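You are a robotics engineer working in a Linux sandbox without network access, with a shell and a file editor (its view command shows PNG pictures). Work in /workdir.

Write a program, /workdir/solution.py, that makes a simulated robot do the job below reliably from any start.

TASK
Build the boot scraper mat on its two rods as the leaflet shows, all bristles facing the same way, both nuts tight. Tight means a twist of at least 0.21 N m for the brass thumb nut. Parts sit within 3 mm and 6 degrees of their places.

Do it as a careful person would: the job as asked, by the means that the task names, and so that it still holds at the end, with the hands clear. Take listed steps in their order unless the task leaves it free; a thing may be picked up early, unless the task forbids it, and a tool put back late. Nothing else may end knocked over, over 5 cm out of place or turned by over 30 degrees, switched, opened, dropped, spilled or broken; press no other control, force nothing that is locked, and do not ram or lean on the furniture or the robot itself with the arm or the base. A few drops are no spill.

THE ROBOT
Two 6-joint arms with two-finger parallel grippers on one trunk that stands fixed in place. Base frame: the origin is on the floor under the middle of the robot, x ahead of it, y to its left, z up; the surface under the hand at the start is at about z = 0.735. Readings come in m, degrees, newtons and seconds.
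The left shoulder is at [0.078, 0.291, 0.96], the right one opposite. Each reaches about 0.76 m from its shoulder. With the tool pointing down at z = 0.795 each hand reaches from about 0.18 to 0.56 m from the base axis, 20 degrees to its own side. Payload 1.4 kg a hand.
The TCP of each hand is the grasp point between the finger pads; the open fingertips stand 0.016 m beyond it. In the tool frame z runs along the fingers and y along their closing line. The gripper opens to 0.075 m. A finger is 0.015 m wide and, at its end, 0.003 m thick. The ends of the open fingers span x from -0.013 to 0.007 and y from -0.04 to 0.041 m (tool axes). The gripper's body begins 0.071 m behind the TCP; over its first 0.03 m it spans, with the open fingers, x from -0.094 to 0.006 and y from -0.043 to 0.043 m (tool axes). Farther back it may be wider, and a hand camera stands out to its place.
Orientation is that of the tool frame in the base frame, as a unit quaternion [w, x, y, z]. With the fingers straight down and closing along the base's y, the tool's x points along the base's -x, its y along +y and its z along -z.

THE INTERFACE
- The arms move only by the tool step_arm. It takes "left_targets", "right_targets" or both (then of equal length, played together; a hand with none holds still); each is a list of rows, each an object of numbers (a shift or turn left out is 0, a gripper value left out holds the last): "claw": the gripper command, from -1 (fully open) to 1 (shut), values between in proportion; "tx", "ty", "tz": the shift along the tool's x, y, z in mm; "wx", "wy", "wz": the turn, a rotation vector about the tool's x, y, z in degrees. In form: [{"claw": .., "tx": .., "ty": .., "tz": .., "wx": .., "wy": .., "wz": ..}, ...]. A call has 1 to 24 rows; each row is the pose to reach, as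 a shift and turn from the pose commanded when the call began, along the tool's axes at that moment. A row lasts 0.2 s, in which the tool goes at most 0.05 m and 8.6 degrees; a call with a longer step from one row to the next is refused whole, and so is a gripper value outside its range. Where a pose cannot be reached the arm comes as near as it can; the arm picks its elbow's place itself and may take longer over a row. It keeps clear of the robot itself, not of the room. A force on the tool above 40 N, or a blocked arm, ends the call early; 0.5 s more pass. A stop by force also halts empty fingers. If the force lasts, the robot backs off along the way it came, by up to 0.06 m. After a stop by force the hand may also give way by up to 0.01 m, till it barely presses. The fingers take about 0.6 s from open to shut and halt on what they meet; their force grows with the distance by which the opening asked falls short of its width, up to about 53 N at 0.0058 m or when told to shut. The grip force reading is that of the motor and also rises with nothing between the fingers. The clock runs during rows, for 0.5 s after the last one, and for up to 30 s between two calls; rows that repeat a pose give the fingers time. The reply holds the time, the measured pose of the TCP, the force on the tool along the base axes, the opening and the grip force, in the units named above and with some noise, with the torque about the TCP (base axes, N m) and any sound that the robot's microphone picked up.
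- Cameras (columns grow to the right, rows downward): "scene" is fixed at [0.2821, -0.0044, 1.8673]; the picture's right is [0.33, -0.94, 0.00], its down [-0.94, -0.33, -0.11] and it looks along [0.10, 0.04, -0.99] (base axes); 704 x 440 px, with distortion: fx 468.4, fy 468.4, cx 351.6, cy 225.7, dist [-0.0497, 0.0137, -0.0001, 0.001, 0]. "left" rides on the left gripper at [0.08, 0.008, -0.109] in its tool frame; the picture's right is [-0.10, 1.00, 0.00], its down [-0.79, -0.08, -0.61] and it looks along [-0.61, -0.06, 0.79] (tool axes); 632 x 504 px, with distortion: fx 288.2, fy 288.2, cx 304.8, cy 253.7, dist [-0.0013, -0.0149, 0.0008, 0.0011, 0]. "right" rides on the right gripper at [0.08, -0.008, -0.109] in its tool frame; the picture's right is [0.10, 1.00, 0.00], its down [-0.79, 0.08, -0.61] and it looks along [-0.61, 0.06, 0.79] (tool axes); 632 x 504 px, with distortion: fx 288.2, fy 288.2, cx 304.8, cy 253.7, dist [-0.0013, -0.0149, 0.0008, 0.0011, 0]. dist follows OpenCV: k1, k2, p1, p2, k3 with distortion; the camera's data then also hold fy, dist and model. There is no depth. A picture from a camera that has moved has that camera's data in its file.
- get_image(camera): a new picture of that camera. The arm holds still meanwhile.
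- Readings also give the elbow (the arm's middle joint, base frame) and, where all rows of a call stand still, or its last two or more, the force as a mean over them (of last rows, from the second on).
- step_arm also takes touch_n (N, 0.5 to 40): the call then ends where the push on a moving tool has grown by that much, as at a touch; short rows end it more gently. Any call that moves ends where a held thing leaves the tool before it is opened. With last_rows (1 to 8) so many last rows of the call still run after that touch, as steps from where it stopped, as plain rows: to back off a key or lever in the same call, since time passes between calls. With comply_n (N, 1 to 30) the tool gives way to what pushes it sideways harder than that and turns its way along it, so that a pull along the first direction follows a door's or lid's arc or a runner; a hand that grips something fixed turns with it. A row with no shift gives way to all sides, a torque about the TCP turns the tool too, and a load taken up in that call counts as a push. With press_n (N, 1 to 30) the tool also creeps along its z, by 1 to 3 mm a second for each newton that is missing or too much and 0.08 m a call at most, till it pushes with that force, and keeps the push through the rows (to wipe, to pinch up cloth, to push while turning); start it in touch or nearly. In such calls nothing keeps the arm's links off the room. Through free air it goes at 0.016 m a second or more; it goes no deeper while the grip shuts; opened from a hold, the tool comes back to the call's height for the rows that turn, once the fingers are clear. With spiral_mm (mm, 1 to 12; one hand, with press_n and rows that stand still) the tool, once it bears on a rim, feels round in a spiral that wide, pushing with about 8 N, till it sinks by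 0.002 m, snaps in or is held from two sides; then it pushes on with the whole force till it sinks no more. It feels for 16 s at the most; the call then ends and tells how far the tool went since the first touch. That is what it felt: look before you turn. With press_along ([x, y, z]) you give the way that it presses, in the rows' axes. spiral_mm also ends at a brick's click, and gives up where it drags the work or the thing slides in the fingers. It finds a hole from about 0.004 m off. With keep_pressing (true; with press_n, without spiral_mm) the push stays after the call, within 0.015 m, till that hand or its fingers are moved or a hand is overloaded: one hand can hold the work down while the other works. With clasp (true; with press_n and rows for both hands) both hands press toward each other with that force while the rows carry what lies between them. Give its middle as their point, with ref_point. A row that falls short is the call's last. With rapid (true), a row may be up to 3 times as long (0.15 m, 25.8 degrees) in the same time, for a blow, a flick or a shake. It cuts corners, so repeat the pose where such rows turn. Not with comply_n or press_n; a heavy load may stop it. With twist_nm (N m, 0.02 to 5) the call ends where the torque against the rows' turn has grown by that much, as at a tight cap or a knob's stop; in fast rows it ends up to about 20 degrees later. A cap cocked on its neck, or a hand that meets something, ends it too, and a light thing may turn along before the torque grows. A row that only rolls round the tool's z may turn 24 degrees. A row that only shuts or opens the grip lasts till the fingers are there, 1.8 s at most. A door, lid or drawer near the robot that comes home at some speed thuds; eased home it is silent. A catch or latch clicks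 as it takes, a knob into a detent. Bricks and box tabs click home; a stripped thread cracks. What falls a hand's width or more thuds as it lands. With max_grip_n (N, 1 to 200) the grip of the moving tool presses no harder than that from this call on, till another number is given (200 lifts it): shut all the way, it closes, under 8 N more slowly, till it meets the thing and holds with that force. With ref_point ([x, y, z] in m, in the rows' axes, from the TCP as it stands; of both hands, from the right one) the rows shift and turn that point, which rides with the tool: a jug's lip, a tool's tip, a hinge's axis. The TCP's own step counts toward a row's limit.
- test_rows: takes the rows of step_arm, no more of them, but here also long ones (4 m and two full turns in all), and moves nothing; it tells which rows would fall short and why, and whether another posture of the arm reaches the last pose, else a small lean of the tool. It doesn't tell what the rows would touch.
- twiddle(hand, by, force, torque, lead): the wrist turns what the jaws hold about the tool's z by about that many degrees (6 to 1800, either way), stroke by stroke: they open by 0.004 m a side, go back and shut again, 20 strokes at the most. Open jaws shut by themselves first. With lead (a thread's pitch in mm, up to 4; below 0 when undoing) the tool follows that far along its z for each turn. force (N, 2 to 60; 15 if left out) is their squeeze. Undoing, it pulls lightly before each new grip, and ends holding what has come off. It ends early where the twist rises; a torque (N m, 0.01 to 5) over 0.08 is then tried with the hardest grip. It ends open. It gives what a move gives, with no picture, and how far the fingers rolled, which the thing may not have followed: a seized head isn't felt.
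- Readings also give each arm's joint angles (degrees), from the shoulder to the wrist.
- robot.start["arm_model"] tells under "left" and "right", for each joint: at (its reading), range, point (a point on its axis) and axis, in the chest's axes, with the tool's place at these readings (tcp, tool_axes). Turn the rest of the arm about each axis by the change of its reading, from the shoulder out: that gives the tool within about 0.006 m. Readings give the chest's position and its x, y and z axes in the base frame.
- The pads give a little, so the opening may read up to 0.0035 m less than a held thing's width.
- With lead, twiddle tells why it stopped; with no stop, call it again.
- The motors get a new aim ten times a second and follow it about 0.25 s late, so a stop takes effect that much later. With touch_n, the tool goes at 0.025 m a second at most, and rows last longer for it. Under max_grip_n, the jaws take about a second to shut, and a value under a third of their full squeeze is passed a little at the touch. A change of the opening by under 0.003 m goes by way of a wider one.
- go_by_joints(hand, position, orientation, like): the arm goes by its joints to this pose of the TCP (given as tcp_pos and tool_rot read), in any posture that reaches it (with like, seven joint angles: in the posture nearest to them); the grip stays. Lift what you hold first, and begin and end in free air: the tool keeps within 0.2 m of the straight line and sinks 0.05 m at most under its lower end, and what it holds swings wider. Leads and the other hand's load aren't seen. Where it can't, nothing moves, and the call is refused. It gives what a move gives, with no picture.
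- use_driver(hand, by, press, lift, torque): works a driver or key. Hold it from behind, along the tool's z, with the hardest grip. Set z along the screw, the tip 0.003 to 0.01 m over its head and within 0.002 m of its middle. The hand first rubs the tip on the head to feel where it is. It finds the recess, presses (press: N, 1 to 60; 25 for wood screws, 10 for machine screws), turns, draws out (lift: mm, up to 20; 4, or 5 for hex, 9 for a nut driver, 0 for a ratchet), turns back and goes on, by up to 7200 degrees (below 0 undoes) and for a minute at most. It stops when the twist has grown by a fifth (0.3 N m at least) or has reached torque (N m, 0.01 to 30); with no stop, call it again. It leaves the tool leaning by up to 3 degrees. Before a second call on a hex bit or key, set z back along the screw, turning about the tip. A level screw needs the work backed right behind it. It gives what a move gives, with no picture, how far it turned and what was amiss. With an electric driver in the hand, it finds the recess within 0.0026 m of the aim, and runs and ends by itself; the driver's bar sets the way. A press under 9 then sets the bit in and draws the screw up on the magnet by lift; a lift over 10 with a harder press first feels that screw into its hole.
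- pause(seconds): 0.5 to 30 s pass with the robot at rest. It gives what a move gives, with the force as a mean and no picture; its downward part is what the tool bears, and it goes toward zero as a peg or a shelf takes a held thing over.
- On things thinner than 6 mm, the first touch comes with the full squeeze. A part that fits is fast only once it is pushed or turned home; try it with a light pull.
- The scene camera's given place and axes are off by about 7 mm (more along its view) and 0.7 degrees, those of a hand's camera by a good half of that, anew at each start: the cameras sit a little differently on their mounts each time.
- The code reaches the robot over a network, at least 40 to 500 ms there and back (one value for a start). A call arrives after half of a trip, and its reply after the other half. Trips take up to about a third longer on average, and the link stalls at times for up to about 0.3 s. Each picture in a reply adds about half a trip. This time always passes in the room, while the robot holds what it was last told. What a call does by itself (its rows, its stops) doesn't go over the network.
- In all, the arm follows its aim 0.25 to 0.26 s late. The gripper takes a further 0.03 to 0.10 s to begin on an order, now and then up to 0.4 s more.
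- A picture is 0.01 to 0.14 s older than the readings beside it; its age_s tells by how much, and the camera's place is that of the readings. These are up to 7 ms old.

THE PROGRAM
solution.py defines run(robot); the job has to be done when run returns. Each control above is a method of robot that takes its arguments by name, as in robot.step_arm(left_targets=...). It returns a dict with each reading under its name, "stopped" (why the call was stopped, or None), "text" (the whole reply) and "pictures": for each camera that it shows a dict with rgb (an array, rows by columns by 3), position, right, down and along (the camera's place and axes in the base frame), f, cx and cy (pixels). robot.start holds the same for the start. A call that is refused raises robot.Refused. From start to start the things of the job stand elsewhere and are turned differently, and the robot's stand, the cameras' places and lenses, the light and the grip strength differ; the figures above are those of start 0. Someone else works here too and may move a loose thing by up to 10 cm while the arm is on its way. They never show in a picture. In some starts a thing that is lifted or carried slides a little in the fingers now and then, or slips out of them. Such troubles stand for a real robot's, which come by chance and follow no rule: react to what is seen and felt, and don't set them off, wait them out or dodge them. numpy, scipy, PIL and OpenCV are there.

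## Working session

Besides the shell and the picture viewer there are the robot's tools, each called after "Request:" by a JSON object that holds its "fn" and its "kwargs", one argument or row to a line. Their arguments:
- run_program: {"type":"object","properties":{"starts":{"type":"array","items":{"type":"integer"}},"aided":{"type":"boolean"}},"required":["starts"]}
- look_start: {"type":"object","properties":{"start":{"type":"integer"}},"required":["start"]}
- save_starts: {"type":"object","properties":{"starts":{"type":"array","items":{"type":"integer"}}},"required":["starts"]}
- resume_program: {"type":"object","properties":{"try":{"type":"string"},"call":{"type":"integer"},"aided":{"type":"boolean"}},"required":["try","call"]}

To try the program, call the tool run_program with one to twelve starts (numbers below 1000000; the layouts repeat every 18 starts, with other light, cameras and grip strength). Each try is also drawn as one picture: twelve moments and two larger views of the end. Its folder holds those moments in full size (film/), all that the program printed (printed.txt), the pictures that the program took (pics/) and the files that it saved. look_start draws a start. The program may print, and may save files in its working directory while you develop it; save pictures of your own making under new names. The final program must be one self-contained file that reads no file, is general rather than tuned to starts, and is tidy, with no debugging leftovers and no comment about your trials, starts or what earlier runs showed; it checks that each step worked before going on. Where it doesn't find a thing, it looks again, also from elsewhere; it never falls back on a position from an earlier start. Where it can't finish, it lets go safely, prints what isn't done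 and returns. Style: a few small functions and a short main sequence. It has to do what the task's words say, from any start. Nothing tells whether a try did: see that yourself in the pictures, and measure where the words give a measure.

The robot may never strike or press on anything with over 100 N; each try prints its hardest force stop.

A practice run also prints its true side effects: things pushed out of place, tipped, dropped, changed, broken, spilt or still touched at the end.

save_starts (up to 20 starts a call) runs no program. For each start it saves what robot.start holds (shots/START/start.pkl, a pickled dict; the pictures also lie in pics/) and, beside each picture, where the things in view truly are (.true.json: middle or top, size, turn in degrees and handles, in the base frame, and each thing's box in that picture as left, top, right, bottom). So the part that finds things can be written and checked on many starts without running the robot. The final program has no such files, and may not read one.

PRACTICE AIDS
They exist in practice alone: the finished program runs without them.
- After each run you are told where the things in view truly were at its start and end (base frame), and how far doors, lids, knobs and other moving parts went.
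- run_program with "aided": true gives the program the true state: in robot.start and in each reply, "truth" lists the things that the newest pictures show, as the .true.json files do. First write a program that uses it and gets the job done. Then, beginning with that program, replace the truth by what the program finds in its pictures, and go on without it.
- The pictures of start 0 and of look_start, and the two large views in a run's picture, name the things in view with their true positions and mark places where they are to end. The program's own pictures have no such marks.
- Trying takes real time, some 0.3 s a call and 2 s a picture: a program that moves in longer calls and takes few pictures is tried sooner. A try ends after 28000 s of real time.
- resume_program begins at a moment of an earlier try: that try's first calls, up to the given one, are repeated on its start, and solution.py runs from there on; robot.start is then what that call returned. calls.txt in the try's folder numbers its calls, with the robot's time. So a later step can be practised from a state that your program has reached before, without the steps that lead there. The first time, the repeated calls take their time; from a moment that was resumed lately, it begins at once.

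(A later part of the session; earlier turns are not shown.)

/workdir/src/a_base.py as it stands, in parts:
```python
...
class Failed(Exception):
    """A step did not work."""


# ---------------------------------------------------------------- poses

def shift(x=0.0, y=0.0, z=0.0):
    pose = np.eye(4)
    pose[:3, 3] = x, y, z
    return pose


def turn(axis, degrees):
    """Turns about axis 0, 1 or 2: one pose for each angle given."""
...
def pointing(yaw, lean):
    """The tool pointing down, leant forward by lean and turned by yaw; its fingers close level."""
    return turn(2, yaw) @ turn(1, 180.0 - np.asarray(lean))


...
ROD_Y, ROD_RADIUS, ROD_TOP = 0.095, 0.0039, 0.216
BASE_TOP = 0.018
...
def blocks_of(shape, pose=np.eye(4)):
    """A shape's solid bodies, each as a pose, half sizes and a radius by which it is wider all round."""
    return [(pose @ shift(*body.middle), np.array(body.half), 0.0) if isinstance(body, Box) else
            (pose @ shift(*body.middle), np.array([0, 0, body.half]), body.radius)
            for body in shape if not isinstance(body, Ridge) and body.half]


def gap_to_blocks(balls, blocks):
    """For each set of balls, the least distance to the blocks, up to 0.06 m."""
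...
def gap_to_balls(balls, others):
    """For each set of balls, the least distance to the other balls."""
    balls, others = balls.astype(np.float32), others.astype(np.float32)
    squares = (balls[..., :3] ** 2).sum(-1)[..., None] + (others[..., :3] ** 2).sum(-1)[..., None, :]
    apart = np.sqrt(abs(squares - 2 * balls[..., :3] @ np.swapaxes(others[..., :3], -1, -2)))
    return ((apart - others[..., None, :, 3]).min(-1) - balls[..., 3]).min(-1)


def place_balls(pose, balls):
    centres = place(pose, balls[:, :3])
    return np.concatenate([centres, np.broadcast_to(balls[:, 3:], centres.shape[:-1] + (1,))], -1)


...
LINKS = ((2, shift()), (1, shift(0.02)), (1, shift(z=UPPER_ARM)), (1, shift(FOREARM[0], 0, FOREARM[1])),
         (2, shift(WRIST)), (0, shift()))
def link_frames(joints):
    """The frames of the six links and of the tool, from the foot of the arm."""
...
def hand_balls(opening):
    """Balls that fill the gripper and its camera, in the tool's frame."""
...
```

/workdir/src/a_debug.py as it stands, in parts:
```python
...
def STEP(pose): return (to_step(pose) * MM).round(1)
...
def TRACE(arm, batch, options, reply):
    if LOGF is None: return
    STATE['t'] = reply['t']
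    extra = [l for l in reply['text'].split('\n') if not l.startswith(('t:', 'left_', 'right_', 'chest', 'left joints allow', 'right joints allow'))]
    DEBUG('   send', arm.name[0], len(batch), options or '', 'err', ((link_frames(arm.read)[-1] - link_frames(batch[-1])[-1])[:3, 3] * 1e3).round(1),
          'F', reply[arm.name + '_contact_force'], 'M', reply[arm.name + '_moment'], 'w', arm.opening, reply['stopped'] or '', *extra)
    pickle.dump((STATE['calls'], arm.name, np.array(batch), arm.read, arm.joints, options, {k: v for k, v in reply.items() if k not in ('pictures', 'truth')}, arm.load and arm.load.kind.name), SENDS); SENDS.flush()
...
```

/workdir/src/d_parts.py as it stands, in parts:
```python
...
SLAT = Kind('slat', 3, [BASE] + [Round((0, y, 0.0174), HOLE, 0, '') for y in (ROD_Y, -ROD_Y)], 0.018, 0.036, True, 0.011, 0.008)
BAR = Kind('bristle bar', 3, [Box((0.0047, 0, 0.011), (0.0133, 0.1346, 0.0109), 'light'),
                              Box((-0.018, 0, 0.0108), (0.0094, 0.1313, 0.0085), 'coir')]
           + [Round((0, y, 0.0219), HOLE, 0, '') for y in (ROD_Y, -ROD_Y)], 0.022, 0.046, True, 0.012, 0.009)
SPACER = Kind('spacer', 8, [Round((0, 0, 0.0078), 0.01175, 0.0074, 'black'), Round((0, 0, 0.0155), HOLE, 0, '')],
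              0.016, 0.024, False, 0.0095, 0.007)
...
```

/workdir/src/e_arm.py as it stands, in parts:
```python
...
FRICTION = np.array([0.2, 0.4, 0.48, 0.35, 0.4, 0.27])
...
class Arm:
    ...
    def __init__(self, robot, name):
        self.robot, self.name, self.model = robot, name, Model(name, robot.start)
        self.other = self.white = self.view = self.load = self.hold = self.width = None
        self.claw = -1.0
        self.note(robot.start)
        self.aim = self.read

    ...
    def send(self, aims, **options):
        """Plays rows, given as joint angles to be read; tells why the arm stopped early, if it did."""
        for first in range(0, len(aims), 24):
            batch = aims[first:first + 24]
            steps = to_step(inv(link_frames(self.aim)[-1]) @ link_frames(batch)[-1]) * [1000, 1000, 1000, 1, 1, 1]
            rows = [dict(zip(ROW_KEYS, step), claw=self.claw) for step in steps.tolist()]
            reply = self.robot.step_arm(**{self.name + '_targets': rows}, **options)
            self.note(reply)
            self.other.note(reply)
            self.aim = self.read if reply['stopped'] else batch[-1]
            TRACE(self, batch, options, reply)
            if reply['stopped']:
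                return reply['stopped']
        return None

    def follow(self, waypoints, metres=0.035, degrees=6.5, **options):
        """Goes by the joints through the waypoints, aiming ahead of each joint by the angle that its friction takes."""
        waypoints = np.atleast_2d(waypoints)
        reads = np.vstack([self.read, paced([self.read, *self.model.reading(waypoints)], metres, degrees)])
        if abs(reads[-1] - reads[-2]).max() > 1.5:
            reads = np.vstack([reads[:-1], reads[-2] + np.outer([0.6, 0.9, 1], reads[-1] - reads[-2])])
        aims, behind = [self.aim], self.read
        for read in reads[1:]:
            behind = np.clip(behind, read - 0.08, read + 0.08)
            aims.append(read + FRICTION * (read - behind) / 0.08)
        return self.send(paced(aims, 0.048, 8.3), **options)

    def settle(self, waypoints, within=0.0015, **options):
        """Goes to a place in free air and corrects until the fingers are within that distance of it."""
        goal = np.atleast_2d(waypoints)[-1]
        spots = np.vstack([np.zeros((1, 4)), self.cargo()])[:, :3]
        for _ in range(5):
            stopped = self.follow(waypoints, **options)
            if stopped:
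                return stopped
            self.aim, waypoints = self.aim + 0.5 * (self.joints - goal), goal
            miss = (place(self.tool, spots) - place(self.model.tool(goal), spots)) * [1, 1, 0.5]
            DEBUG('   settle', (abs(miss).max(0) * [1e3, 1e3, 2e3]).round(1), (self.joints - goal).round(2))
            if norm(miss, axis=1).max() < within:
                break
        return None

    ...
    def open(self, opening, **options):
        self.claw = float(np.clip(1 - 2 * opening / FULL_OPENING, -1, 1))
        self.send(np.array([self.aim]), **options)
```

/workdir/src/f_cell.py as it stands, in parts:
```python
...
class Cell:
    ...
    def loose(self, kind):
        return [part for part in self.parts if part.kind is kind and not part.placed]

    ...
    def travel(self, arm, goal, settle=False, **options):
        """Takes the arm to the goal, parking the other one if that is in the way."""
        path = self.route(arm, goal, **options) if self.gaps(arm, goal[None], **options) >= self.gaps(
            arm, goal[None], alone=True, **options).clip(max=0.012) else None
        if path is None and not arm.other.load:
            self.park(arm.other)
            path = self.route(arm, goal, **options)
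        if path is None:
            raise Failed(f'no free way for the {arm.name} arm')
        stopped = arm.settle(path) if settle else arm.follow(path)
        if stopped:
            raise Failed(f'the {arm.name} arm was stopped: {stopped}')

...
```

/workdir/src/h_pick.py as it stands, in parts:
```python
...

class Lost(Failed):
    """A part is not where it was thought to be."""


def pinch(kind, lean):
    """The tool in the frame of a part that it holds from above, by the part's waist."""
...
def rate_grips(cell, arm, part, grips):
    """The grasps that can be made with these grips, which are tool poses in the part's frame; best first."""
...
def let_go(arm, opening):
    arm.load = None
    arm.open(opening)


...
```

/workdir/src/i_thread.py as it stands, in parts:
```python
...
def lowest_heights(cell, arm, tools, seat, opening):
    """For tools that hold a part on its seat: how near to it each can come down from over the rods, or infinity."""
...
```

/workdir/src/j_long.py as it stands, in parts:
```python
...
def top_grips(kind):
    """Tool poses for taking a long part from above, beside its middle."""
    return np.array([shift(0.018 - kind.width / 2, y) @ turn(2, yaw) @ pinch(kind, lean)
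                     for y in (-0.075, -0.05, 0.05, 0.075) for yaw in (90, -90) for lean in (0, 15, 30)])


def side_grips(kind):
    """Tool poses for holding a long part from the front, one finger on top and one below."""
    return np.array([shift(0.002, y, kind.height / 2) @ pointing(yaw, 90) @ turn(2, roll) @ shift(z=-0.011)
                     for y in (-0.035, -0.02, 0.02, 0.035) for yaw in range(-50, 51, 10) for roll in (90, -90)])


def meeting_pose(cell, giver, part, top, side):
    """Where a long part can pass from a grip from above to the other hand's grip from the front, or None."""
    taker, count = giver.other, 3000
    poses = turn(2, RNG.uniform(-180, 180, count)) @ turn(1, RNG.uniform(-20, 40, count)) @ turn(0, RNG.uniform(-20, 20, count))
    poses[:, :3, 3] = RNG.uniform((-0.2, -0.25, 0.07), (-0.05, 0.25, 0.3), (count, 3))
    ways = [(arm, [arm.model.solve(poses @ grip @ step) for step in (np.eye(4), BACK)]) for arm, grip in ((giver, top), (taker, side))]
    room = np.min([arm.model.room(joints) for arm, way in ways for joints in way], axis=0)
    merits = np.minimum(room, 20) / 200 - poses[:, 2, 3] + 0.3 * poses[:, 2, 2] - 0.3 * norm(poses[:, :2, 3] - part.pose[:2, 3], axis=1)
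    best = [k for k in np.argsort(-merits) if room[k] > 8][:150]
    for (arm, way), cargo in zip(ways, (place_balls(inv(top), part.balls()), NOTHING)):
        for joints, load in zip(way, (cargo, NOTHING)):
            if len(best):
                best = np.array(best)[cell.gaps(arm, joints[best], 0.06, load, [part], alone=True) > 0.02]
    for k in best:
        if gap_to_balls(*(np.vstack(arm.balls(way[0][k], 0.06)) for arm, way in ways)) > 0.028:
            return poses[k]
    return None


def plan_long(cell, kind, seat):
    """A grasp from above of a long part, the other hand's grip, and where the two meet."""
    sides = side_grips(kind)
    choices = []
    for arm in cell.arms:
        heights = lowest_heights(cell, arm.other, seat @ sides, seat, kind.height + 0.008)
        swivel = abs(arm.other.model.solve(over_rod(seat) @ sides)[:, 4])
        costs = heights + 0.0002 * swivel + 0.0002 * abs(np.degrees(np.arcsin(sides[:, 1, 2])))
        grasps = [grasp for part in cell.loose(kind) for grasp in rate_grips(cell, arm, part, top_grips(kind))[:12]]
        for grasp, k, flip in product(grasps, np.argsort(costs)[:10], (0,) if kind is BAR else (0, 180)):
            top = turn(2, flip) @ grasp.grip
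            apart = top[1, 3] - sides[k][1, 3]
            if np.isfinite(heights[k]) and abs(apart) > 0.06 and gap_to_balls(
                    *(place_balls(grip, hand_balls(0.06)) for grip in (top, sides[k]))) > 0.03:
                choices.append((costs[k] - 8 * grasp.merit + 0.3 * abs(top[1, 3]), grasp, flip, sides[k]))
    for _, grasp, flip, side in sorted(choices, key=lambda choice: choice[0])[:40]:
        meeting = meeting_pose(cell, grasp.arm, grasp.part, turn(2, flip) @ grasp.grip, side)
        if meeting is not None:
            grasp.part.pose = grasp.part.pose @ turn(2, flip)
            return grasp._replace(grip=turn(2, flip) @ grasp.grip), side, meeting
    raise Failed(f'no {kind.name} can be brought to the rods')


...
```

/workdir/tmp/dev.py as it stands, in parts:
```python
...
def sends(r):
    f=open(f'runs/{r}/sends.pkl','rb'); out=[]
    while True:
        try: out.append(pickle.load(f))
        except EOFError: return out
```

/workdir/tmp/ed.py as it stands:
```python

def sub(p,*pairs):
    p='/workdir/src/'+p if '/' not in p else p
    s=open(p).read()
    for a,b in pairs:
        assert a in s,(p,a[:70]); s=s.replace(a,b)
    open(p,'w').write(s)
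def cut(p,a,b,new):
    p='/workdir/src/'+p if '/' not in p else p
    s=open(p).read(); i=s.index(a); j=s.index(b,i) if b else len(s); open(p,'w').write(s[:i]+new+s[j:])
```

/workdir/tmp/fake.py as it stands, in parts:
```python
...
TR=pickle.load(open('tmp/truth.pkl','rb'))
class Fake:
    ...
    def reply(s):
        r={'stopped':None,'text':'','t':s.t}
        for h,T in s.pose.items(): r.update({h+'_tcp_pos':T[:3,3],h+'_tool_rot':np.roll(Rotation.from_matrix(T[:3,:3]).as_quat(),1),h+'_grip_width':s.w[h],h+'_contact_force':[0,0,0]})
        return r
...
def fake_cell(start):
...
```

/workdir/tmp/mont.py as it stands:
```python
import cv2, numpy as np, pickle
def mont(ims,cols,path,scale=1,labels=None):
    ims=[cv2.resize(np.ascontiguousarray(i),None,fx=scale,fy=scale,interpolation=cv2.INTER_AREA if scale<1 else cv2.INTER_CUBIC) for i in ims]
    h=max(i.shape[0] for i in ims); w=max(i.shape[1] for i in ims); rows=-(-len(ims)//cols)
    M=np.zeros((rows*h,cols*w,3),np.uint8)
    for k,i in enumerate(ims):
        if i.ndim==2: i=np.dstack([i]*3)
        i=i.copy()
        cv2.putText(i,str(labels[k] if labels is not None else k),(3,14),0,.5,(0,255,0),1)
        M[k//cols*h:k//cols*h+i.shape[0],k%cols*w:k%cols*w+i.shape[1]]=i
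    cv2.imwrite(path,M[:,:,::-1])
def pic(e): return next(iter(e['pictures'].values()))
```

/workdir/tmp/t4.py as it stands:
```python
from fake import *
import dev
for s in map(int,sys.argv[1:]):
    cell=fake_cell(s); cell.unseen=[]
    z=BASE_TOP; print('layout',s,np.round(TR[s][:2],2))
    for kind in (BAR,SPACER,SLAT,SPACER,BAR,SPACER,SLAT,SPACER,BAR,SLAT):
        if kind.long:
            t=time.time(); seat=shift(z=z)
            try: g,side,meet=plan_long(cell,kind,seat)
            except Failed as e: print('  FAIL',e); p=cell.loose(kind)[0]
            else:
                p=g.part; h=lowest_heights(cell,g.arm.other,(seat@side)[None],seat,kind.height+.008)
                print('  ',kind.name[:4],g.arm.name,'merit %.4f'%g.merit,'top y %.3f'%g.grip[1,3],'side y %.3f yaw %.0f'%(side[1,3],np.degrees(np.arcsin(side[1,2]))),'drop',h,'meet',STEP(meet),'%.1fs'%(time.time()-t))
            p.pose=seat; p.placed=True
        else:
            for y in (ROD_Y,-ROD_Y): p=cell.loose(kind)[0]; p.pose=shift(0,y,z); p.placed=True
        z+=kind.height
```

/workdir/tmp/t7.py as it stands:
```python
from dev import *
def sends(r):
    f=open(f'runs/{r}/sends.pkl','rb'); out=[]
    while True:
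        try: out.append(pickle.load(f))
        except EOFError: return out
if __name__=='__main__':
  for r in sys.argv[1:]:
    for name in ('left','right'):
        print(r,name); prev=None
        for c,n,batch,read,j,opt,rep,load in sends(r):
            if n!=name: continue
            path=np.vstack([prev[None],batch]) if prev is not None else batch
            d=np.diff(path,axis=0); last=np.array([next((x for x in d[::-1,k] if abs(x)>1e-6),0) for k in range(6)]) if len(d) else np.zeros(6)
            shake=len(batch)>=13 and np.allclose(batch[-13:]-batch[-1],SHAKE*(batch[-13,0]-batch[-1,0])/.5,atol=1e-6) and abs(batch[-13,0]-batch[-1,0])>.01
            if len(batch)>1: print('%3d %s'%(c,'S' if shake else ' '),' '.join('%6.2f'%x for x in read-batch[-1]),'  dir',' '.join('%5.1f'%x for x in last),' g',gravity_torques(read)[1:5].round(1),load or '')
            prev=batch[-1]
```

```bash
cd /workdir && cat tmp/x4.py; cat tmp/t8.py; ls runs; python3 - <<'EOF'
import sys; sys.path.insert(0,'tmp')
from dev import *
for r in ('009_start4',):
    for call,name,batch,read,joints,opt,rep,load in sends(r)[:70]:
        print(call,name[0],len(batch),(batch[-1]-sends(r)[3][2][-1]).round(1),(read-batch[-1]).round(2))
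EOF
```

```text
def run(robot):
    cell = Cell(COUNTED(robot))
    arm = cell.arms[1]
    for a in cell.arms: a.follow(a.joints + [0, -10, 0, 0, 0, 0])
    cell.park(cell.arms[0])
    out = []
    for tool in (shift(-0.07, -0.1, 0.3) @ pointing(10, 90) @ turn(2, -90), shift(-0.07, -0.1, 0.27) @ pointing(30, 40)):
        arm.follow(arm.model.solve(tool))
        base = arm.aim.copy(); rows = []
        s = np.array([1, 1, -1, 1, 1, 1])
        for k, n in ((-3, 4), (-1, 4), (-0.5, 2), (-0.3, 1), (-0.2, 1), (-0.1, 1), (0, 1), (0, 6), (1, 4), (0.5, 1), (0, 1), (-0.5, 1), (-1, 1), (-2, 2), (-3, 2), (0, 4), (-3, 3), (0, 8), (-3, 3), (0, 1)):
            arm.send(np.linspace(arm.aim, base + k * s, n + 1)[1:])
            DEBUG('X', k, n, ((arm.read - base) * s - k).round(2), np.round(arm.reply['right_contact_force'], 1), np.round(arm.reply['right_moment'], 2))
        DEBUG('X', base.round())
from t7 import *
for r in ('009_start4','009_start21'):
    S=[s for s in sends(r) if s[1]=='right']
    for c,n,batch,read,j,opt,rep,load in S[-41:]:
        A,B=link_frames(batch[-1])[-1],link_frames(read)[-1]
        if r.endswith('4'): print(c,len(batch),((B-A)[:3,3]*1e3).round(1),Rotation.from_matrix(B[:3,:3]@A[:3,:3].T).as_rotvec(degrees=True).round(2))
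print(S[-1][6]); print(S[-2][6])
002_start0
003_start0
003_start3
004_start0
004_start3
005_start0
006_start0
006_start17
006_start5
006_start7
007_start0
007_start17
008_start0
008_start17
008_start4
009_start21
009_start4
010_start0
010_start17
010_start4
011_start0
1 l 3 [-82.6   3.6 -69.5 146.3  45.   62.6] [-0.17  0.42  0.19 -0.04 -0.15 -0.21]
2 r 3 [-26.7   4.7 -58.6 135.   45.7 118.4] [-0.24  0.27  0.5  -0.3   0.23 -0.19]
3 l 9 [-20.3 -21.9 -46.1 133.4  45.3  90. ] [-0.86  0.2   0.15 -0.05  0.66 -0.76]
4 r 21 [0. 0. 0. 0. 0. 0.] [-0.43  0.43 -0.46  0.41  0.36  0.51]
5 r 4 [-3. -3.  3. -3. -3. -3.] [ 0.54  0.53 -0.56  0.12 -0.13  0.22]
6 r 4 [-1. -1.  1. -1. -1. -1.] [-0.17 -0.29  0.68 -0.48 -0.48 -0.5 ]
7 r 2 [-0.5 -0.5  0.5 -0.5 -0.5 -0.5] [-0.1  -0.4   0.34  0.03 -0.81 -0.39]
8 r 1 [-0.3 -0.3  0.3 -0.3 -0.3 -0.3] [-0.28 -0.51  0.38  0.23 -0.69 -0.22]
9 r 1 [-0.2 -0.2  0.2 -0.2 -0.2 -0.2] [-0.17 -0.14  0.29  0.11 -0.6  -0.29]
10 r 1 [-0.1 -0.1  0.1 -0.1 -0.1 -0.1] [-0.27 -0.19  0.35 -0.34 -0.12 -0.42]
11 r 1 [0. 0. 0. 0. 0. 0.] [-0.26 -0.18  0.45  0.11 -0.34 -0.13]
12 r 6 [0. 0. 0. 0. 0. 0.] [-0.25 -0.18  0.42  0.14 -0.35 -0.13]
13 r 4 [ 1.  1. -1.  1.  1.  1.] [-0.19 -0.02  0.35 -0.27 -0.74 -0.2 ]
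14 r 1 [ 0.5  0.5 -0.5  0.5  0.5  0.5] [ 0.02  0.56 -0.18  0.12 -0.12  0.08]
15 r 1 [0. 0. 0. 0. 0. 0.] [ 0.15  0.42 -0.32  0.32  0.24  0.3 ]
16 r 1 [-0.5 -0.5  0.5 -0.5 -0.5 -0.5] [ 0.21  0.69 -0.49  0.31  0.2   0.44]
17 r 1 [-1. -1.  1. -1. -1. -1.] [ 0.29  0.68 -0.68  0.25  0.03  0.52]
18 r 2 [-2. -2.  2. -2. -2. -2.] [ 0.32 -0.02 -0.53  1.23  0.23  0.79]
19 r 2 [-3. -3.  3. -3. -3. -3.] [ 0.42  0.45 -0.27  0.02 -0.18  0.01]
20 r 4 [0. 0. 0. 0. 0. 0.] [-0.02  0.07  0.63 -0.92 -0.63 -0.42]
21 r 3 [-3. -3.  3. -3. -3. -3.] [ 0.28  0.49 -0.09  0.11  0.47  0.2 ]
22 r 8 [0. 0. 0. 0. 0. 0.] [-0.29 -0.49  0.63 -0.35 -0.36 -0.41]
23 r 3 [-3. -3.  3. -3. -3. -3.] [ 0.26 -0.11 -0.45  0.64 -0.19  0.33]
24 r 1 [0. 0. 0. 0. 0. 0.] [-0.08 -0.56  0.64 -0.39 -0.74 -0.43]
25 r 15 [-22.8  -0.6 -45.2  95.9  43.7  91.9] [ 0.31  0.22  0.75 -0.41 -0.53 -0.35]
26 r 4 [-25.8  -3.6 -42.2  92.9  40.7  88.9] [ 0.15  0.49 -0.32  0.31  0.38  0.31]
27 r 4 [-23.8  -1.6 -44.2  94.9  42.7  90.9] [-0.25 -0.29  0.37 -0.09 -0.49 -0.22]
28 r 2 [-23.3  -1.1 -44.7  95.4  43.2  91.4] [-0.43 -0.37  0.75 -0.59  0.03 -0.48]
29 r 1 [-23.1  -0.9 -44.9  95.6  43.4  91.6] [-0.14 -0.54  0.97 -0.86 -0.39 -0.27]
30 r 1 [-23.   -0.8 -45.   95.7  43.5  91.7] [-0.04 -0.6   0.94 -0.89 -0.52 -0.19]
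31 r 1 [-22.9  -0.7 -45.1  95.8  43.6  91.8] [-0.12 -0.29  0.54 -0.43 -0.38 -0.23]
32 r 1 [-22.8  -0.6 -45.2  95.9  43.7  91.9] [-0.14 -0.27  0.49 -0.38 -0.65 -0.18]
33 r 6 [-22.8  -0.6 -45.2  95.9  43.7  91.9] [-0.13 -0.36  0.61 -0.55 -0.58 -0.15]
34 r 4 [-21.8   0.4 -46.2  96.9  44.7  92.9] [-0.27 -0.6   0.79 -0.68 -0.13 -0.42]
35 r 1 [-22.3  -0.1 -45.7  96.4  44.2  92.4] [ 0.01 -0.    0.11 -0.03  0.18  0.18]
36 r 1 [-22.8  -0.6 -45.2  95.9  43.7  91.9] [ 0.16  0.38 -0.14  0.15  0.31  0.16]
37 r 1 [-23.3  -1.1 -44.7  95.4  43.2  91.4] [ 0.03  0.56 -0.61  0.62  0.42  0.35]
38 r 1 [-23.8  -1.6 -44.2  94.9  42.7  90.9] [ 0.16  0.58 -0.57  0.57  0.34  0.34]
39 r 2 [-24.8  -2.6 -43.2  93.9  41.7  89.9] [ 0.29  0.52 -0.25  0.43  0.26  0.69]
40 r 2 [-25.8  -3.6 -42.2  92.9  40.7  88.9] [ 0.17  0.59 -0.29  0.39  0.42  0.36]
41 r 4 [-22.8  -0.6 -45.2  95.9  43.7  91.9] [-0.06 -0.41  0.46 -0.37 -0.48 -0.17]
42 r 3 [-25.8  -3.6 -42.2  92.9  40.7  88.9] [ 0.45  0.69 -0.88  0.96  0.08  0.65]
43 r 8 [-22.8  -0.6 -45.2  95.9  43.7  91.9] [-0.09 -0.21  0.36 -0.33 -0.58 -0.11]
44 r 3 [-25.8  -3.6 -42.2  92.9  40.7  88.9] [ 0.25  0.45 -0.53  0.71  0.28  0.26]
45 r 1 [-22.8  -0.6 -45.2  95.9  43.7  91.9] [ 0.03 -0.33  0.63 -0.35 -0.73 -0.04]
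```

```bash
cd /workdir && cat > tmp/t11.py <<'EOF'
from dev import *
def jac(q):
    F=link_frames(q); p=F[-1][:3,3]
    return np.array([np.r_[np.cross(F[k][:3,ax],p-F[k][:3,3]),F[k][:3,ax]] for k,(ax,_) in enumerate(LINKS)])
if __name__=='__main__':
  for r in ('009_start4','009_start21'):
    D=[];T=[]
    for call,name,batch,read,joints,opt,rep,load in sends(r):
        tau=jac(read)@np.r_[rep[name+'_contact_force'],rep[name+'_moment']]
        D.append(batch[-1]-read);T.append(tau)
    D=np.array(D);T=np.array(T)
    print(r,len(D))
    for j in range(6):
        A=np.c_[D[:,j],np.ones(len(D))]; c=np.linalg.lstsq(A,T[:,j],rcond=None)[0]
        print('  j',j,'k Nm/deg %.3f off %.3f'%tuple(-c),'res %.3f'%np.std(T[:,j]-A@c),'sd d %.2f max %.2f'%(D[:,j].std(),abs(D[:,j]).max()), 'corr %.2f'%np.corrcoef(D[:,j],T[:,j])[0,1])
EOF
python3 tmp/t11.py; sed -n 1,12p runs/011_start0/debug.txt | cut -c1-300; grep -m2 'turned' runs/011_start0/debug.txt
```

```text
009_start4 45
  j 0 k Nm/deg 0.300 off -0.032 res 0.185 sd d 0.27 max 0.86 corr -0.40
  j 1 k Nm/deg -0.070 off -0.029 res 0.200 sd d 0.42 max 0.69 corr 0.14
  j 2 k Nm/deg 0.453 off 0.020 res 0.237 sd d 0.50 max 0.97 corr -0.69
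  j 3 k Nm/deg -0.262 off -0.009 res 0.171 sd d 0.48 max 1.23 corr 0.59
  j 4 k Nm/deg 0.185 off -0.038 res 0.088 sd d 0.41 max 0.81 corr -0.65
  j 5 k Nm/deg 0.018 off 0.004 res 0.036 sd d 0.36 max 0.79 corr -0.18
009_start21 45
  j 0 k Nm/deg 0.183 off 0.016 res 0.186 sd d 0.31 max 0.75 corr -0.29
  j 1 k Nm/deg 0.077 off -0.023 res 0.259 sd d 0.43 max 0.98 corr -0.13
  j 2 k Nm/deg 0.315 off 0.041 res 0.344 sd d 0.47 max 1.34 corr -0.40
  j 3 k Nm/deg -0.180 off 0.017 res 0.216 sd d 0.46 max 1.54 corr 0.36
  j 4 k Nm/deg 0.118 off -0.005 res 0.102 sd d 0.39 max 0.80 corr -0.41
  j 5 k Nm/deg 0.045 off -0.001 res 0.035 sd d 0.28 max 0.59 corr -0.34
[66 133s c0]    send l 20  err [ 2.5 -0.   1.4] F [0.8, 1.1, 0.6] M [0.04, -0.03, -0.01] w 0.075 
[67 133s c1] start {'name': 'brass thumb nut', 'centre': [0.476, -0.13, 0.977], 'size': [0.03, 0.03, 0.016], 'yaw': 102.0, 'tilt': 2, 'foot_top_z': [0.968, 0.985]}
[68 137s c1]    send r 11  err [ 1.1 -0.1 16. ] F [1.1, -0.8, 5.0] M [-0.09, 0.04, -0.01] w 0.0285 
[69 137s c1] dipped {'name': 'brass thumb nut', 'centre': [0.477, -0.13, 0.966], 'size': [0.03, 0.03, 0.016], 'yaw': 102.0, 'tilt': 0, 'foot_top_z': [0.958, 0.974]}
[70 143s c1]    send r 24  err [ 3.7 -5.7 18.2] F [-2.6, -0.9, 3.2] M [-0.45, 0.0, 0.05] w 0.0282 
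[71 144s c1]    send r 3  err [ 2.8 -6.2 17.9] F [-0.6, -1.3, 2.9] M [-0.44, 0.02, 0.04] w 0.0282 
[72 144s c1] turned {'name': 'brass thumb nut', 'centre': [0.48, -0.135, 0.967], 'size': [0.03, 0.03, 0.016], 'yaw': -15.0, 'tilt': 2, 'foot_top_z': [0.958, 0.975]}
[73 146s c1]    send r 3  err [-0.5 -4.   2.2] F [-0.7, -1.5, -2.0] M [-0.31, -0.1, -0.01] w 0.0282 
[73 146s c1]    settle [0.6 4.1 1.4] [-0.06 -0.36  0.55 -0.51 -0.96 -1.11]
[74 148s c1]    send r 1  err [-0.4 -4.6  1.9] F [-0.8, -1.3, -2.4] M [-0.34, -0.1, 0.03] w 0.0282 
[74 148s c1]    settle [0.6 2.1 1.1] [ 0.16 -0.03 -0.02  0.24 -0.83 -0.59]
[75 148s c1]    send r 1  err [-1.4 -3.2  2.6] F [1.0, 0.5, 1.3] M [-0.36, 0.08, 0.0] w 0.0282 
[72 144s c1] turned {'name': 'brass thumb nut', 'centre': [0.48, -0.135, 0.967], 'size': [0.03, 0.03, 0.016], 'yaw': -15.0, 'tilt': 2, 'foot_top_z': [0.958, 0.975]}
[88 171s c1] turned {'name': 'brass thumb nut', 'centre': [0.481, -0.134, 0.966], 'size': [0.03, 0.03, 0.016], 'yaw': -134.0, 'tilt': 2, 'foot_top_z': [0.958, 0.975]}
```

```bash
cd /workdir && python3 - <<'EOF'
exec(open('tmp/ed.py').read())
sub('e_arm.py',
("        self.claw = -1.0\n", "        self.claw, self.sag = -1.0, np.zeros(6)\n"),
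("""            TRACE(self, batch, options, reply)
            if reply['stopped']:
""", """            TRACE(self, batch, options, reply)
            if self.load and self.opening < self.width - 0.008:
                part, self.load = self.load, None
                raise Lost(f'a {part.kind.name} slipped out of the {self.name} hand')
            if reply['stopped']:
"""),
("aims.append(read + FRICTION * (read - behind) / 0.08)", "aims.append(read + self.sag + FRICTION * (read - behind) / 0.08)"),
("        for _ in range(5):\n            stopped = self.follow", "        for _ in range(8):\n            stopped = self.follow"),
("            self.aim, waypoints = self.aim + 0.5 * (self.joints - goal), goal\n", "            self.sag, waypoints = self.sag + (0.3 if self.load and self.load.kind.long else 0.1) * (goal - self.joints), goal\n"),
)
sub('h_pick.py', ('''class Lost(Failed):
    """A part is not where it was thought to be."""


''',''), ("    arm.load = None\n    arm.open(opening)", "    arm.load, arm.sag = None, np.zeros(6)\n    arm.open(opening)"))
sub('a_base.py', ('''    """A step did not work."""
''','''    """A step did not work."""


class Lost(Failed):
    """A part is not where it was thought to be."""
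'''))
sub('f_cell.py', ("        stopped = arm.settle(path) if settle else arm.follow(path)", "        arm.sag = np.zeros(6)\n        stopped = arm.settle(path, 0.003) if settle else arm.follow(path)"))
sub('j_long.py', ("for y in (-0.075, -0.05, 0.05, 0.075)", "for y in (-0.08, -0.06, 0.06, 0.08)"),
 ("shift(0.002, y, kind.height / 2)", "shift(0.002, 0, kind.height / 2)"),
 ("for y in (-0.035, -0.02, 0.02, 0.035) for yaw in range(-50, 51, 10)", "for yaw in range(-50, 51, 5)"),
 ("abs(apart) > 0.06 and", "abs(apart) > 0.05 and"))
EOF
cat > tmp/t12.py <<'EOF'
from fake import *
for s in map(int,sys.argv[1:]):
    cell=fake_cell(s); cell.unseen=[]
    print('layout',s,np.round(TR[s][:2],2))
    for kind,z in ((BAR,.018),(SLAT,.056)):
        sides=side_grips(kind); seat=shift(z=z)
        for arm in cell.arms:
            h=lowest_heights(cell,arm,seat@sides,seat,kind.height+.008)
            print('  ',kind.name,arm.name,'roll+',(h[::2]*1e3).round(),'\n             roll-',(h[1::2]*1e3).round())
            for p in cell.loose(kind):
                g=rate_grips(cell,arm,p,top_grips(kind))
                print('      part',STEP(p.pose)[[0,1,5]],len(g),[(round(x.merit*1e3,1),round(x.grip[1,3],2)) for x in g[:4]])
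EOF
python3 tmp/t12.py 17 7
```

```text
layout 17 [0.58 0.02]
   bristle bar left roll+ [84. 88. 88. 84. 76. 64. 48. 36. 36. 36. 36. 36. 36. 36. 36. inf inf inf inf inf inf] 
             roll- [inf inf inf inf inf inf 84. 88. 84. 80. 72. 60. 36. 36. 36. 36. 36. 36. inf inf inf]
      part [-35.5 214.   90. ] 8 [(7.9, -0.08), (7.9, -0.06), (7.9, 0.06), (7.9, 0.08)]
      part [-35.5 291.   90. ] 8 [(7.9, -0.08), (7.9, 0.06), (7.9, 0.08), (7.9, -0.06)]
      part [-38.4 432.  -89. ] 10 [(4.7, 0.08), (4.7, 0.06), (3.9, 0.08), (3.5, 0.06)]
   bristle bar right roll+ [inf inf inf 36. 36. 36. 36. 36. 36. 36. 36. 44. 56. 60. 60. inf inf inf inf inf inf] 
             roll- [inf inf inf inf inf inf 36. 36. 36. 36. 36. 36. 32. 36. 36. 36. 36. 48. 56. 60. 56.]
      part [-35.5 214.   90. ] 0 []
      part [-35.5 291.   90. ] 0 []
      part [-38.4 432.  -89. ] 0 []
   slat left roll+ [48. 52. 52. 48. 40. 28. 12.  0.  0.  0.  0.  0.  0.  0.  0. inf inf inf inf inf inf] 
             roll- [inf inf inf inf inf inf 48. 52. 48. 44. 36. 24.  0.  0.  0.  0.  0.  0. inf inf inf]
      part [ -34.5 -210.    90. ] 0 []
      part [ -34.5 -280.    90. ] 0 []
      part [  -6.5 -425.   104.7] 0 []
   slat right roll+ [inf inf inf  0.  0.  0.  0.  0.  0.  0.  0.  8. 20. 24. 24. inf inf inf inf inf inf] 
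             roll- [inf inf inf inf inf inf  0.  0.  0.  0.  0.  0.  0.  0.  0.  0.  0. 12. 20. 24. 20.]
      part [ -34.5 -210.    90. ] 8 [(7.9, -0.08), (7.9, -0.06), (7.9, 0.06), (7.9, 0.08)]
      part [ -34.5 -280.    90. ] 8 [(7.9, 0.06), (7.9, -0.08), (7.9, -0.06), (7.9, 0.08)]
      part [  -6.5 -425.   104.7] 8 [(8.0, -0.06), (8.0, 0.06), (8.0, 0.06), (7.9, 0.08)]
layout 7 [ 0.38 -0.08]
   bristle bar left roll+ [172. 168. 160. 164. 164. 164. 164. 164. 164. 164. 160. 160. 156.  inf  inf  inf  inf  inf  inf  inf  inf] 
             roll- [ inf  inf  inf  inf  inf  inf 172. 164. 160. 164. 164. 164. 164.  inf  inf  inf  inf  inf  inf  inf  inf]
      part [-34.5 214.   90. ] 6 [(7.9, -0.08), (7.9, -0.06), (7.8, -0.08), (7.8, -0.06)]
      part [-34.5 291.   90. ] 6 [(7.9, -0.06), (7.9, -0.08), (7.8, -0.06), (7.8, -0.08)]
      part [ -65.6  408.4 -114.4] 6 [(8.5, 0.06), (8.4, 0.06), (8.4, 0.06), (8.3, 0.08)]
   bristle bar right roll+ [inf inf inf inf inf inf inf inf inf inf inf inf inf inf inf inf inf inf inf inf inf] 
             roll- [ inf  inf  inf  inf  inf  inf 152. 160. 172. 180. 188.  inf  inf  inf  inf  inf  inf  inf  inf  inf  inf]
      part [-34.5 214.   90. ] 6 [(7.9, -0.08), (7.9, -0.06), (7.7, 0.06), (4.9, -0.08)]
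      part [-34.5 291.   90. ] 0 []
      part [ -65.6  408.4 -114.4] 0 []
   slat left roll+ [136. 132. 124. 128. 128. 128. 128. 128. 128. 128. 124. 124. 120.  inf  inf  inf  inf  inf  inf  inf  inf] 
             roll- [ inf  inf  inf  inf  inf  inf 136. 128. 124. 128. 128. 128. 128.  inf  inf  inf  inf  inf  inf  inf  inf]
      part [ -35.5 -210.    90. ] 0 []
      part [ -35.5 -280.    90. ] 0 []
      part [ -35.5 -350.    90. ] 0 []
   slat right roll+ [inf inf inf inf inf inf inf inf inf inf inf inf inf inf inf inf inf inf inf inf inf] 
             roll- [ inf  inf  inf  inf  inf  inf 116. 124. 136. 144.  inf  inf  inf  inf  inf  inf  inf  inf  inf  inf  inf]
      part [ -35.5 -210.    90. ] 6 [(7.9, -0.08), (7.9, -0.06), (7.8, -0.08), (7.8, -0.06)]
      part [ -35.5 -280.    90. ] 6 [(7.9, -0.08), (7.9, -0.06), (7.8, -0.06), (7.8, -0.08)]
      part [ -35.5 -350.    90. ] 6 [(7.9, -0.08), (7.9, -0.06), (7.8, -0.08), (7.8, -0.06)]
```

```bash
cd /workdir && python3 - <<'EOF'
exec(open('tmp/ed.py').read())
cut('j_long.py','def side_grips','def meeting_pose','''def side_grips(kind):
    """Tool poses for holding a long part by its middle from the front, one finger on top and one below."""
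    grips = np.array([shift(0.002, 0, kind.height / 2) @ pointing(yaw, 90) @ turn(2, roll) @ shift(z=-0.011)
                      for yaw in range(-50, 51, 5) for roll in (90, -90)])
    return grips[gap_to_blocks(place_balls(grips, hand_balls(0.06)), blocks_of(kind.shape)) > 0.008]


''')
EOF
python3 -c "
import sys; sys.path.insert(0,'tmp')
from dev import *
for k in (BAR,SLAT): print([(round(np.degrees(np.arcsin(g[1,2]))),round(g[2,1])) for g in side_grips(k)])
"; time python3 tmp/t4.py 17 7 12 5 | cut -c1-150
```

```text
[(-35, 1), (-30, 1), (-25, 1), (-20, 1), (-15, 1), (-15, -1), (-10, 1), (-10, -1), (-5, 1), (-5, -1), (0, 1), (0, -1), (5, 1), (5, -1), (10, 1), (10, -1), (15, 1), (15, -1), (20, -1), (25, -1), (30, -1), (35, -1)]
[(-40, 1), (-35, 1), (-30, 1), (-25, 1), (-20, 1), (-20, -1), (-15, 1), (-15, -1), (-10, 1), (-10, -1), (-5, 1), (-5, -1), (0, 1), (0, -1), (5, 1), (5, -1), (10, 1), (10, -1), (15, 1), (15, -1), (20, 1), (20, -1), (25, -1), (30, -1), (35, -1), (40, -1)]
layout 17 [0.58 0.02]
   bris left merit 0.0079 top y 0.065 side y 0.000 yaw 0 drop [0.036] meet [-101.9  159.1   91.9   -8.9    5.9   11.1] 0.6s
   slat right merit 0.0079 top y 0.075 side y 0.001 yaw -5 drop [0.] meet [ -67.4 -183.5   71.2    5.3   19.5  -73.9] 0.8s
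   bris left merit 0.0079 top y 0.065 side y -0.003 yaw 15 drop [0.] meet [-182.4  219.2   80.9  -10.2   21.4   81. ] 0.5s
   slat right merit 0.0080 top y -0.065 side y 0.001 yaw -5 drop [0.] meet [-147.6 -247.6  149.2   10.4   -1.5  -27.2] 0.5s
  FAIL no bristle bar can be brought to the rods
   slat right merit 0.0079 top y -0.065 side y 0.001 yaw -5 drop [0.016] meet [-193.3 -204.1   87.9    1.4   12.9  -65.7] 0.2s
layout 7 [ 0.38 -0.08]
   bris left merit 0.0078 top y -0.057 side y 0.003 yaw -15 drop [0.16] meet [-90.6 151.8 180.  -13.4  37.7  86.9] 0.3s
   slat right merit 0.0078 top y -0.057 side y 0.002 yaw -10 drop [0.124] meet [-162.6  -80.2  202.9   35.7   12.5 -119.2] 0.4s
   bris left merit 0.0078 top y -0.057 side y 0.003 yaw -15 drop [0.088] meet [-51.  214.4 187.9 -16.3  32.1  68.1] 0.2s
   slat right merit 0.0078 top y -0.057 side y 0.002 yaw -10 drop [0.052] meet [-125.4  117.9  267.2   38.5   11.7  -94.2] 0.3s
  FAIL no bristle bar can be brought to the rods
   slat right merit 0.0078 top y -0.057 side y 0.001 yaw -5 drop [0.016] meet [-152.1  -68.5  264.1   41.1    0.2 -112.1] 0.2s
layout 12 [ 0.43 -0.14]
   bris left merit 0.0078 top y -0.057 side y 0.003 yaw -15 drop [0.172] meet [-74.9 218.3 133.3 -35.6  27.8  59.3] 0.5s
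   slat right merit 0.0081 top y -0.057 side y 0.000 yaw 0 drop [0.] meet [ -87.3  217.4   89.9    9.6   24.9 -101.1] 0.8s
   bris left merit 0.0078 top y -0.057 side y 0.003 yaw -15 drop [0.1] meet [-67.  244.9 137.6 -26.9  26.   51.6] 0.3s
   slat right merit 0.0078 top y -0.057 side y 0.001 yaw -5 drop [0.] meet [ -74.3  165.3  176.6   26.6    3.1 -103.8] 0.5s
  FAIL no bristle bar can be brought to the rods
   slat right merit 0.0078 top y -0.057 side y 0.001 yaw -5 drop [0.016] meet [-179.1  122.2  265.5   36.2    6.8  -95.7] 0.3s
layout 5 [ 0.48 -0.18]
   bris left merit 0.0078 top y -0.057 side y 0.003 yaw -15 drop [0.172] meet [-119.7  247.8  144.8  -11.6   23.3   56.9] 0.5s
   slat right merit 0.0078 top y -0.057 side y 0.001 yaw -5 drop [0.] meet [ -95.5  194.2   70.8   36.     2.6 -107.9] 0.8s
   bris left merit 0.0078 top y -0.057 side y 0.003 yaw -15 drop [0.1] meet [-145.   180.9   97.1    0.3   26.2   97. ] 0.4s
   slat right merit 0.0078 top y -0.057 side y 0.001 yaw -5 drop [0.] meet [-170.9   76.6  170.3   38.7   -2.1 -116.9] 0.5s
   bris left merit 0.0078 top y -0.057 side y 0.003 yaw -15 drop [0.028] meet [-65.  233.7 108.2 -28.3  25.1  55.3] 0.2s
   slat right merit 0.0078 top y -0.057 side y 0.001 yaw -5 drop [0.016] meet [-112.9 -219.6  222.2    7.7  -12.5  -44.3] 0.3s
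real	0m9.851s
user	0m9.914s
sys	0m0.086s
```

```bash
cd /workdir && cat > tmp/t13.py <<'EOF'
from fake import *
def upto(s,n):
    cell=fake_cell(s); cell.unseen=[]; z=BASE_TOP
    for kind in (BAR,SPACER,SLAT,SPACER,BAR,SPACER,SLAT,SPACER,BAR,SLAT)[:n]:
        if kind.long: p=cell.loose(kind)[0]; p.pose=shift(z=z); p.placed=True
        else:
            for y in (ROD_Y,-ROD_Y): p=cell.loose(kind)[0]; p.pose=shift(0,y,z); p.placed=True
        z+=kind.height
    return cell,z
if __name__=='__main__':
  for s in map(int,sys.argv[1:]):
    cell,z=upto(s,8); kind=BAR; seat=shift(z=z); sides=side_grips(kind)
    part=cell.loose(BAR)[0]; print('layout',s,STEP(part.pose))
    for arm in cell.arms:
        h=lowest_heights(cell,arm.other,seat@sides,seat,kind.height+.008)
        print(' taker',arm.other.name,[(round(np.degrees(np.arcsin(g[1,2]))),round(g[2,1])) for g,x in zip(sides,h) if np.isfinite(x)])
        for g in rate_grips(cell,arm,part,top_grips(kind)):
            res=''
            for side in sides[np.isfinite(h)][::2]:
                gap=gap_to_balls(*(place_balls(grip, hand_balls(0.06)) for grip in (g.grip, side)))
                res+= 'g' if gap<.03 else ('.' if meeting_pose(cell,arm,part,g.grip,side) is None else 'M')
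            print('   ',arm.name,round(g.merit*1e3,1),'y',round(g.grip[1,3],3),'toolx',g.grip[:3,0].round(1),res)
EOF
python3 tmp/t13.py 17 7 12
```

```text
layout 17 [-38.4 432.  -12.    0.    0.  -89. ]
 taker right [(-35, 1), (-30, 1), (-25, 1), (-20, 1), (-15, 1), (-15, -1), (-10, 1), (-10, -1), (-5, 1), (-5, -1), (0, 1), (0, -1), (5, 1), (5, -1), (10, 1), (10, -1), (15, 1), (15, -1), (20, -1), (25, -1), (30, -1), (35, -1)]
    left 4.7 y 0.075 toolx [-0.  -0.9 -0.5] ggggggggggg
    left 4.7 y 0.055 toolx [-0.  -0.9 -0.5] ggggggggggg
    left 3.9 y 0.075 toolx [-0.  -0.9 -0.5] ggggggggggg
    left 3.5 y 0.055 toolx [-0.  -0.9 -0.5] ggggggggggg
    left 2.5 y -0.065 toolx [-0.  -0.9 -0.5] ggggggggggg
    left 2.5 y -0.063 toolx [-0.  -1.  -0.3] ggggggggggg
    left 2.4 y -0.063 toolx [-0. -1. -0.] ggggggggggg
    left 2.2 y -0.085 toolx [-0.  -0.9 -0.5] Mgggggggggg
    left 2.1 y -0.083 toolx [-0.  -1.  -0.3] ggggggggggg
    left 2.0 y -0.083 toolx [-0. -1. -0.] ggggggggggg
 taker left [(-35, 1), (-30, 1), (-25, 1), (-20, 1), (-15, 1), (-15, -1), (-10, 1), (-10, -1), (-5, 1), (-5, -1), (0, 1), (0, -1), (5, 1), (5, -1), (10, 1), (10, -1), (15, 1), (15, -1), (20, -1), (25, -1), (30, -1), (35, -1)]
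layout 7 [ -65.6  408.4   -1.7   -6.2   -9.3 -114.4]
 taker right [(-15, -1), (-10, -1), (-5, -1), (0, -1)]
    left 8.5 y 0.055 toolx [-0.  -0.9 -0.5] gg
    left 8.4 y 0.057 toolx [-0.  -1.  -0.3] gg
    left 8.4 y 0.057 toolx [-0. -1. -0.] gg
    left 8.3 y 0.075 toolx [-0.  -0.9 -0.5] gg
    left 8.3 y 0.077 toolx [-0.  -1.  -0.3] gg
    left 8.2 y 0.077 toolx [-0. -1. -0.] gg
 taker left [(-35, 1), (-30, 1), (-25, 1), (-20, 1), (-15, 1), (-15, -1), (-10, 1), (-10, -1), (-5, 1), (-5, -1), (0, 1), (0, -1), (5, 1), (5, -1), (10, 1), (10, -1)]
layout 12 [ -3.1 374.    0.   -0.   -0.  -97. ]
 taker right [(-15, -1), (-10, -1), (-5, -1)]
    left 7.9 y 0.075 toolx [-0.  -0.9 -0.5] gg
    left 7.9 y -0.085 toolx [-0.  -0.9 -0.5] ..
    left 7.9 y -0.065 toolx [-0.  -0.9 -0.5] ..
    left 7.9 y 0.055 toolx [-0.  -0.9 -0.5] gg
    left 7.8 y 0.057 toolx [-0.  -1.  -0.3] gg
    left 7.8 y -0.083 toolx [-0.  -1.  -0.3] gg
    left 7.8 y -0.063 toolx [-0.  -1.  -0.3] gg
    left 7.8 y -0.063 toolx [-0. -1. -0.] gg
    left 7.8 y -0.083 toolx [-0. -1. -0.] gg
 taker left [(-35, 1), (-30, 1), (-25, 1), (-20, 1), (-15, 1), (-15, -1), (-10, 1), (-10, -1), (-5, 1), (-5, -1), (0, 1), (0, -1), (5, 1), (5, -1), (10, 1), (10, -1), (15, -1)]
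```

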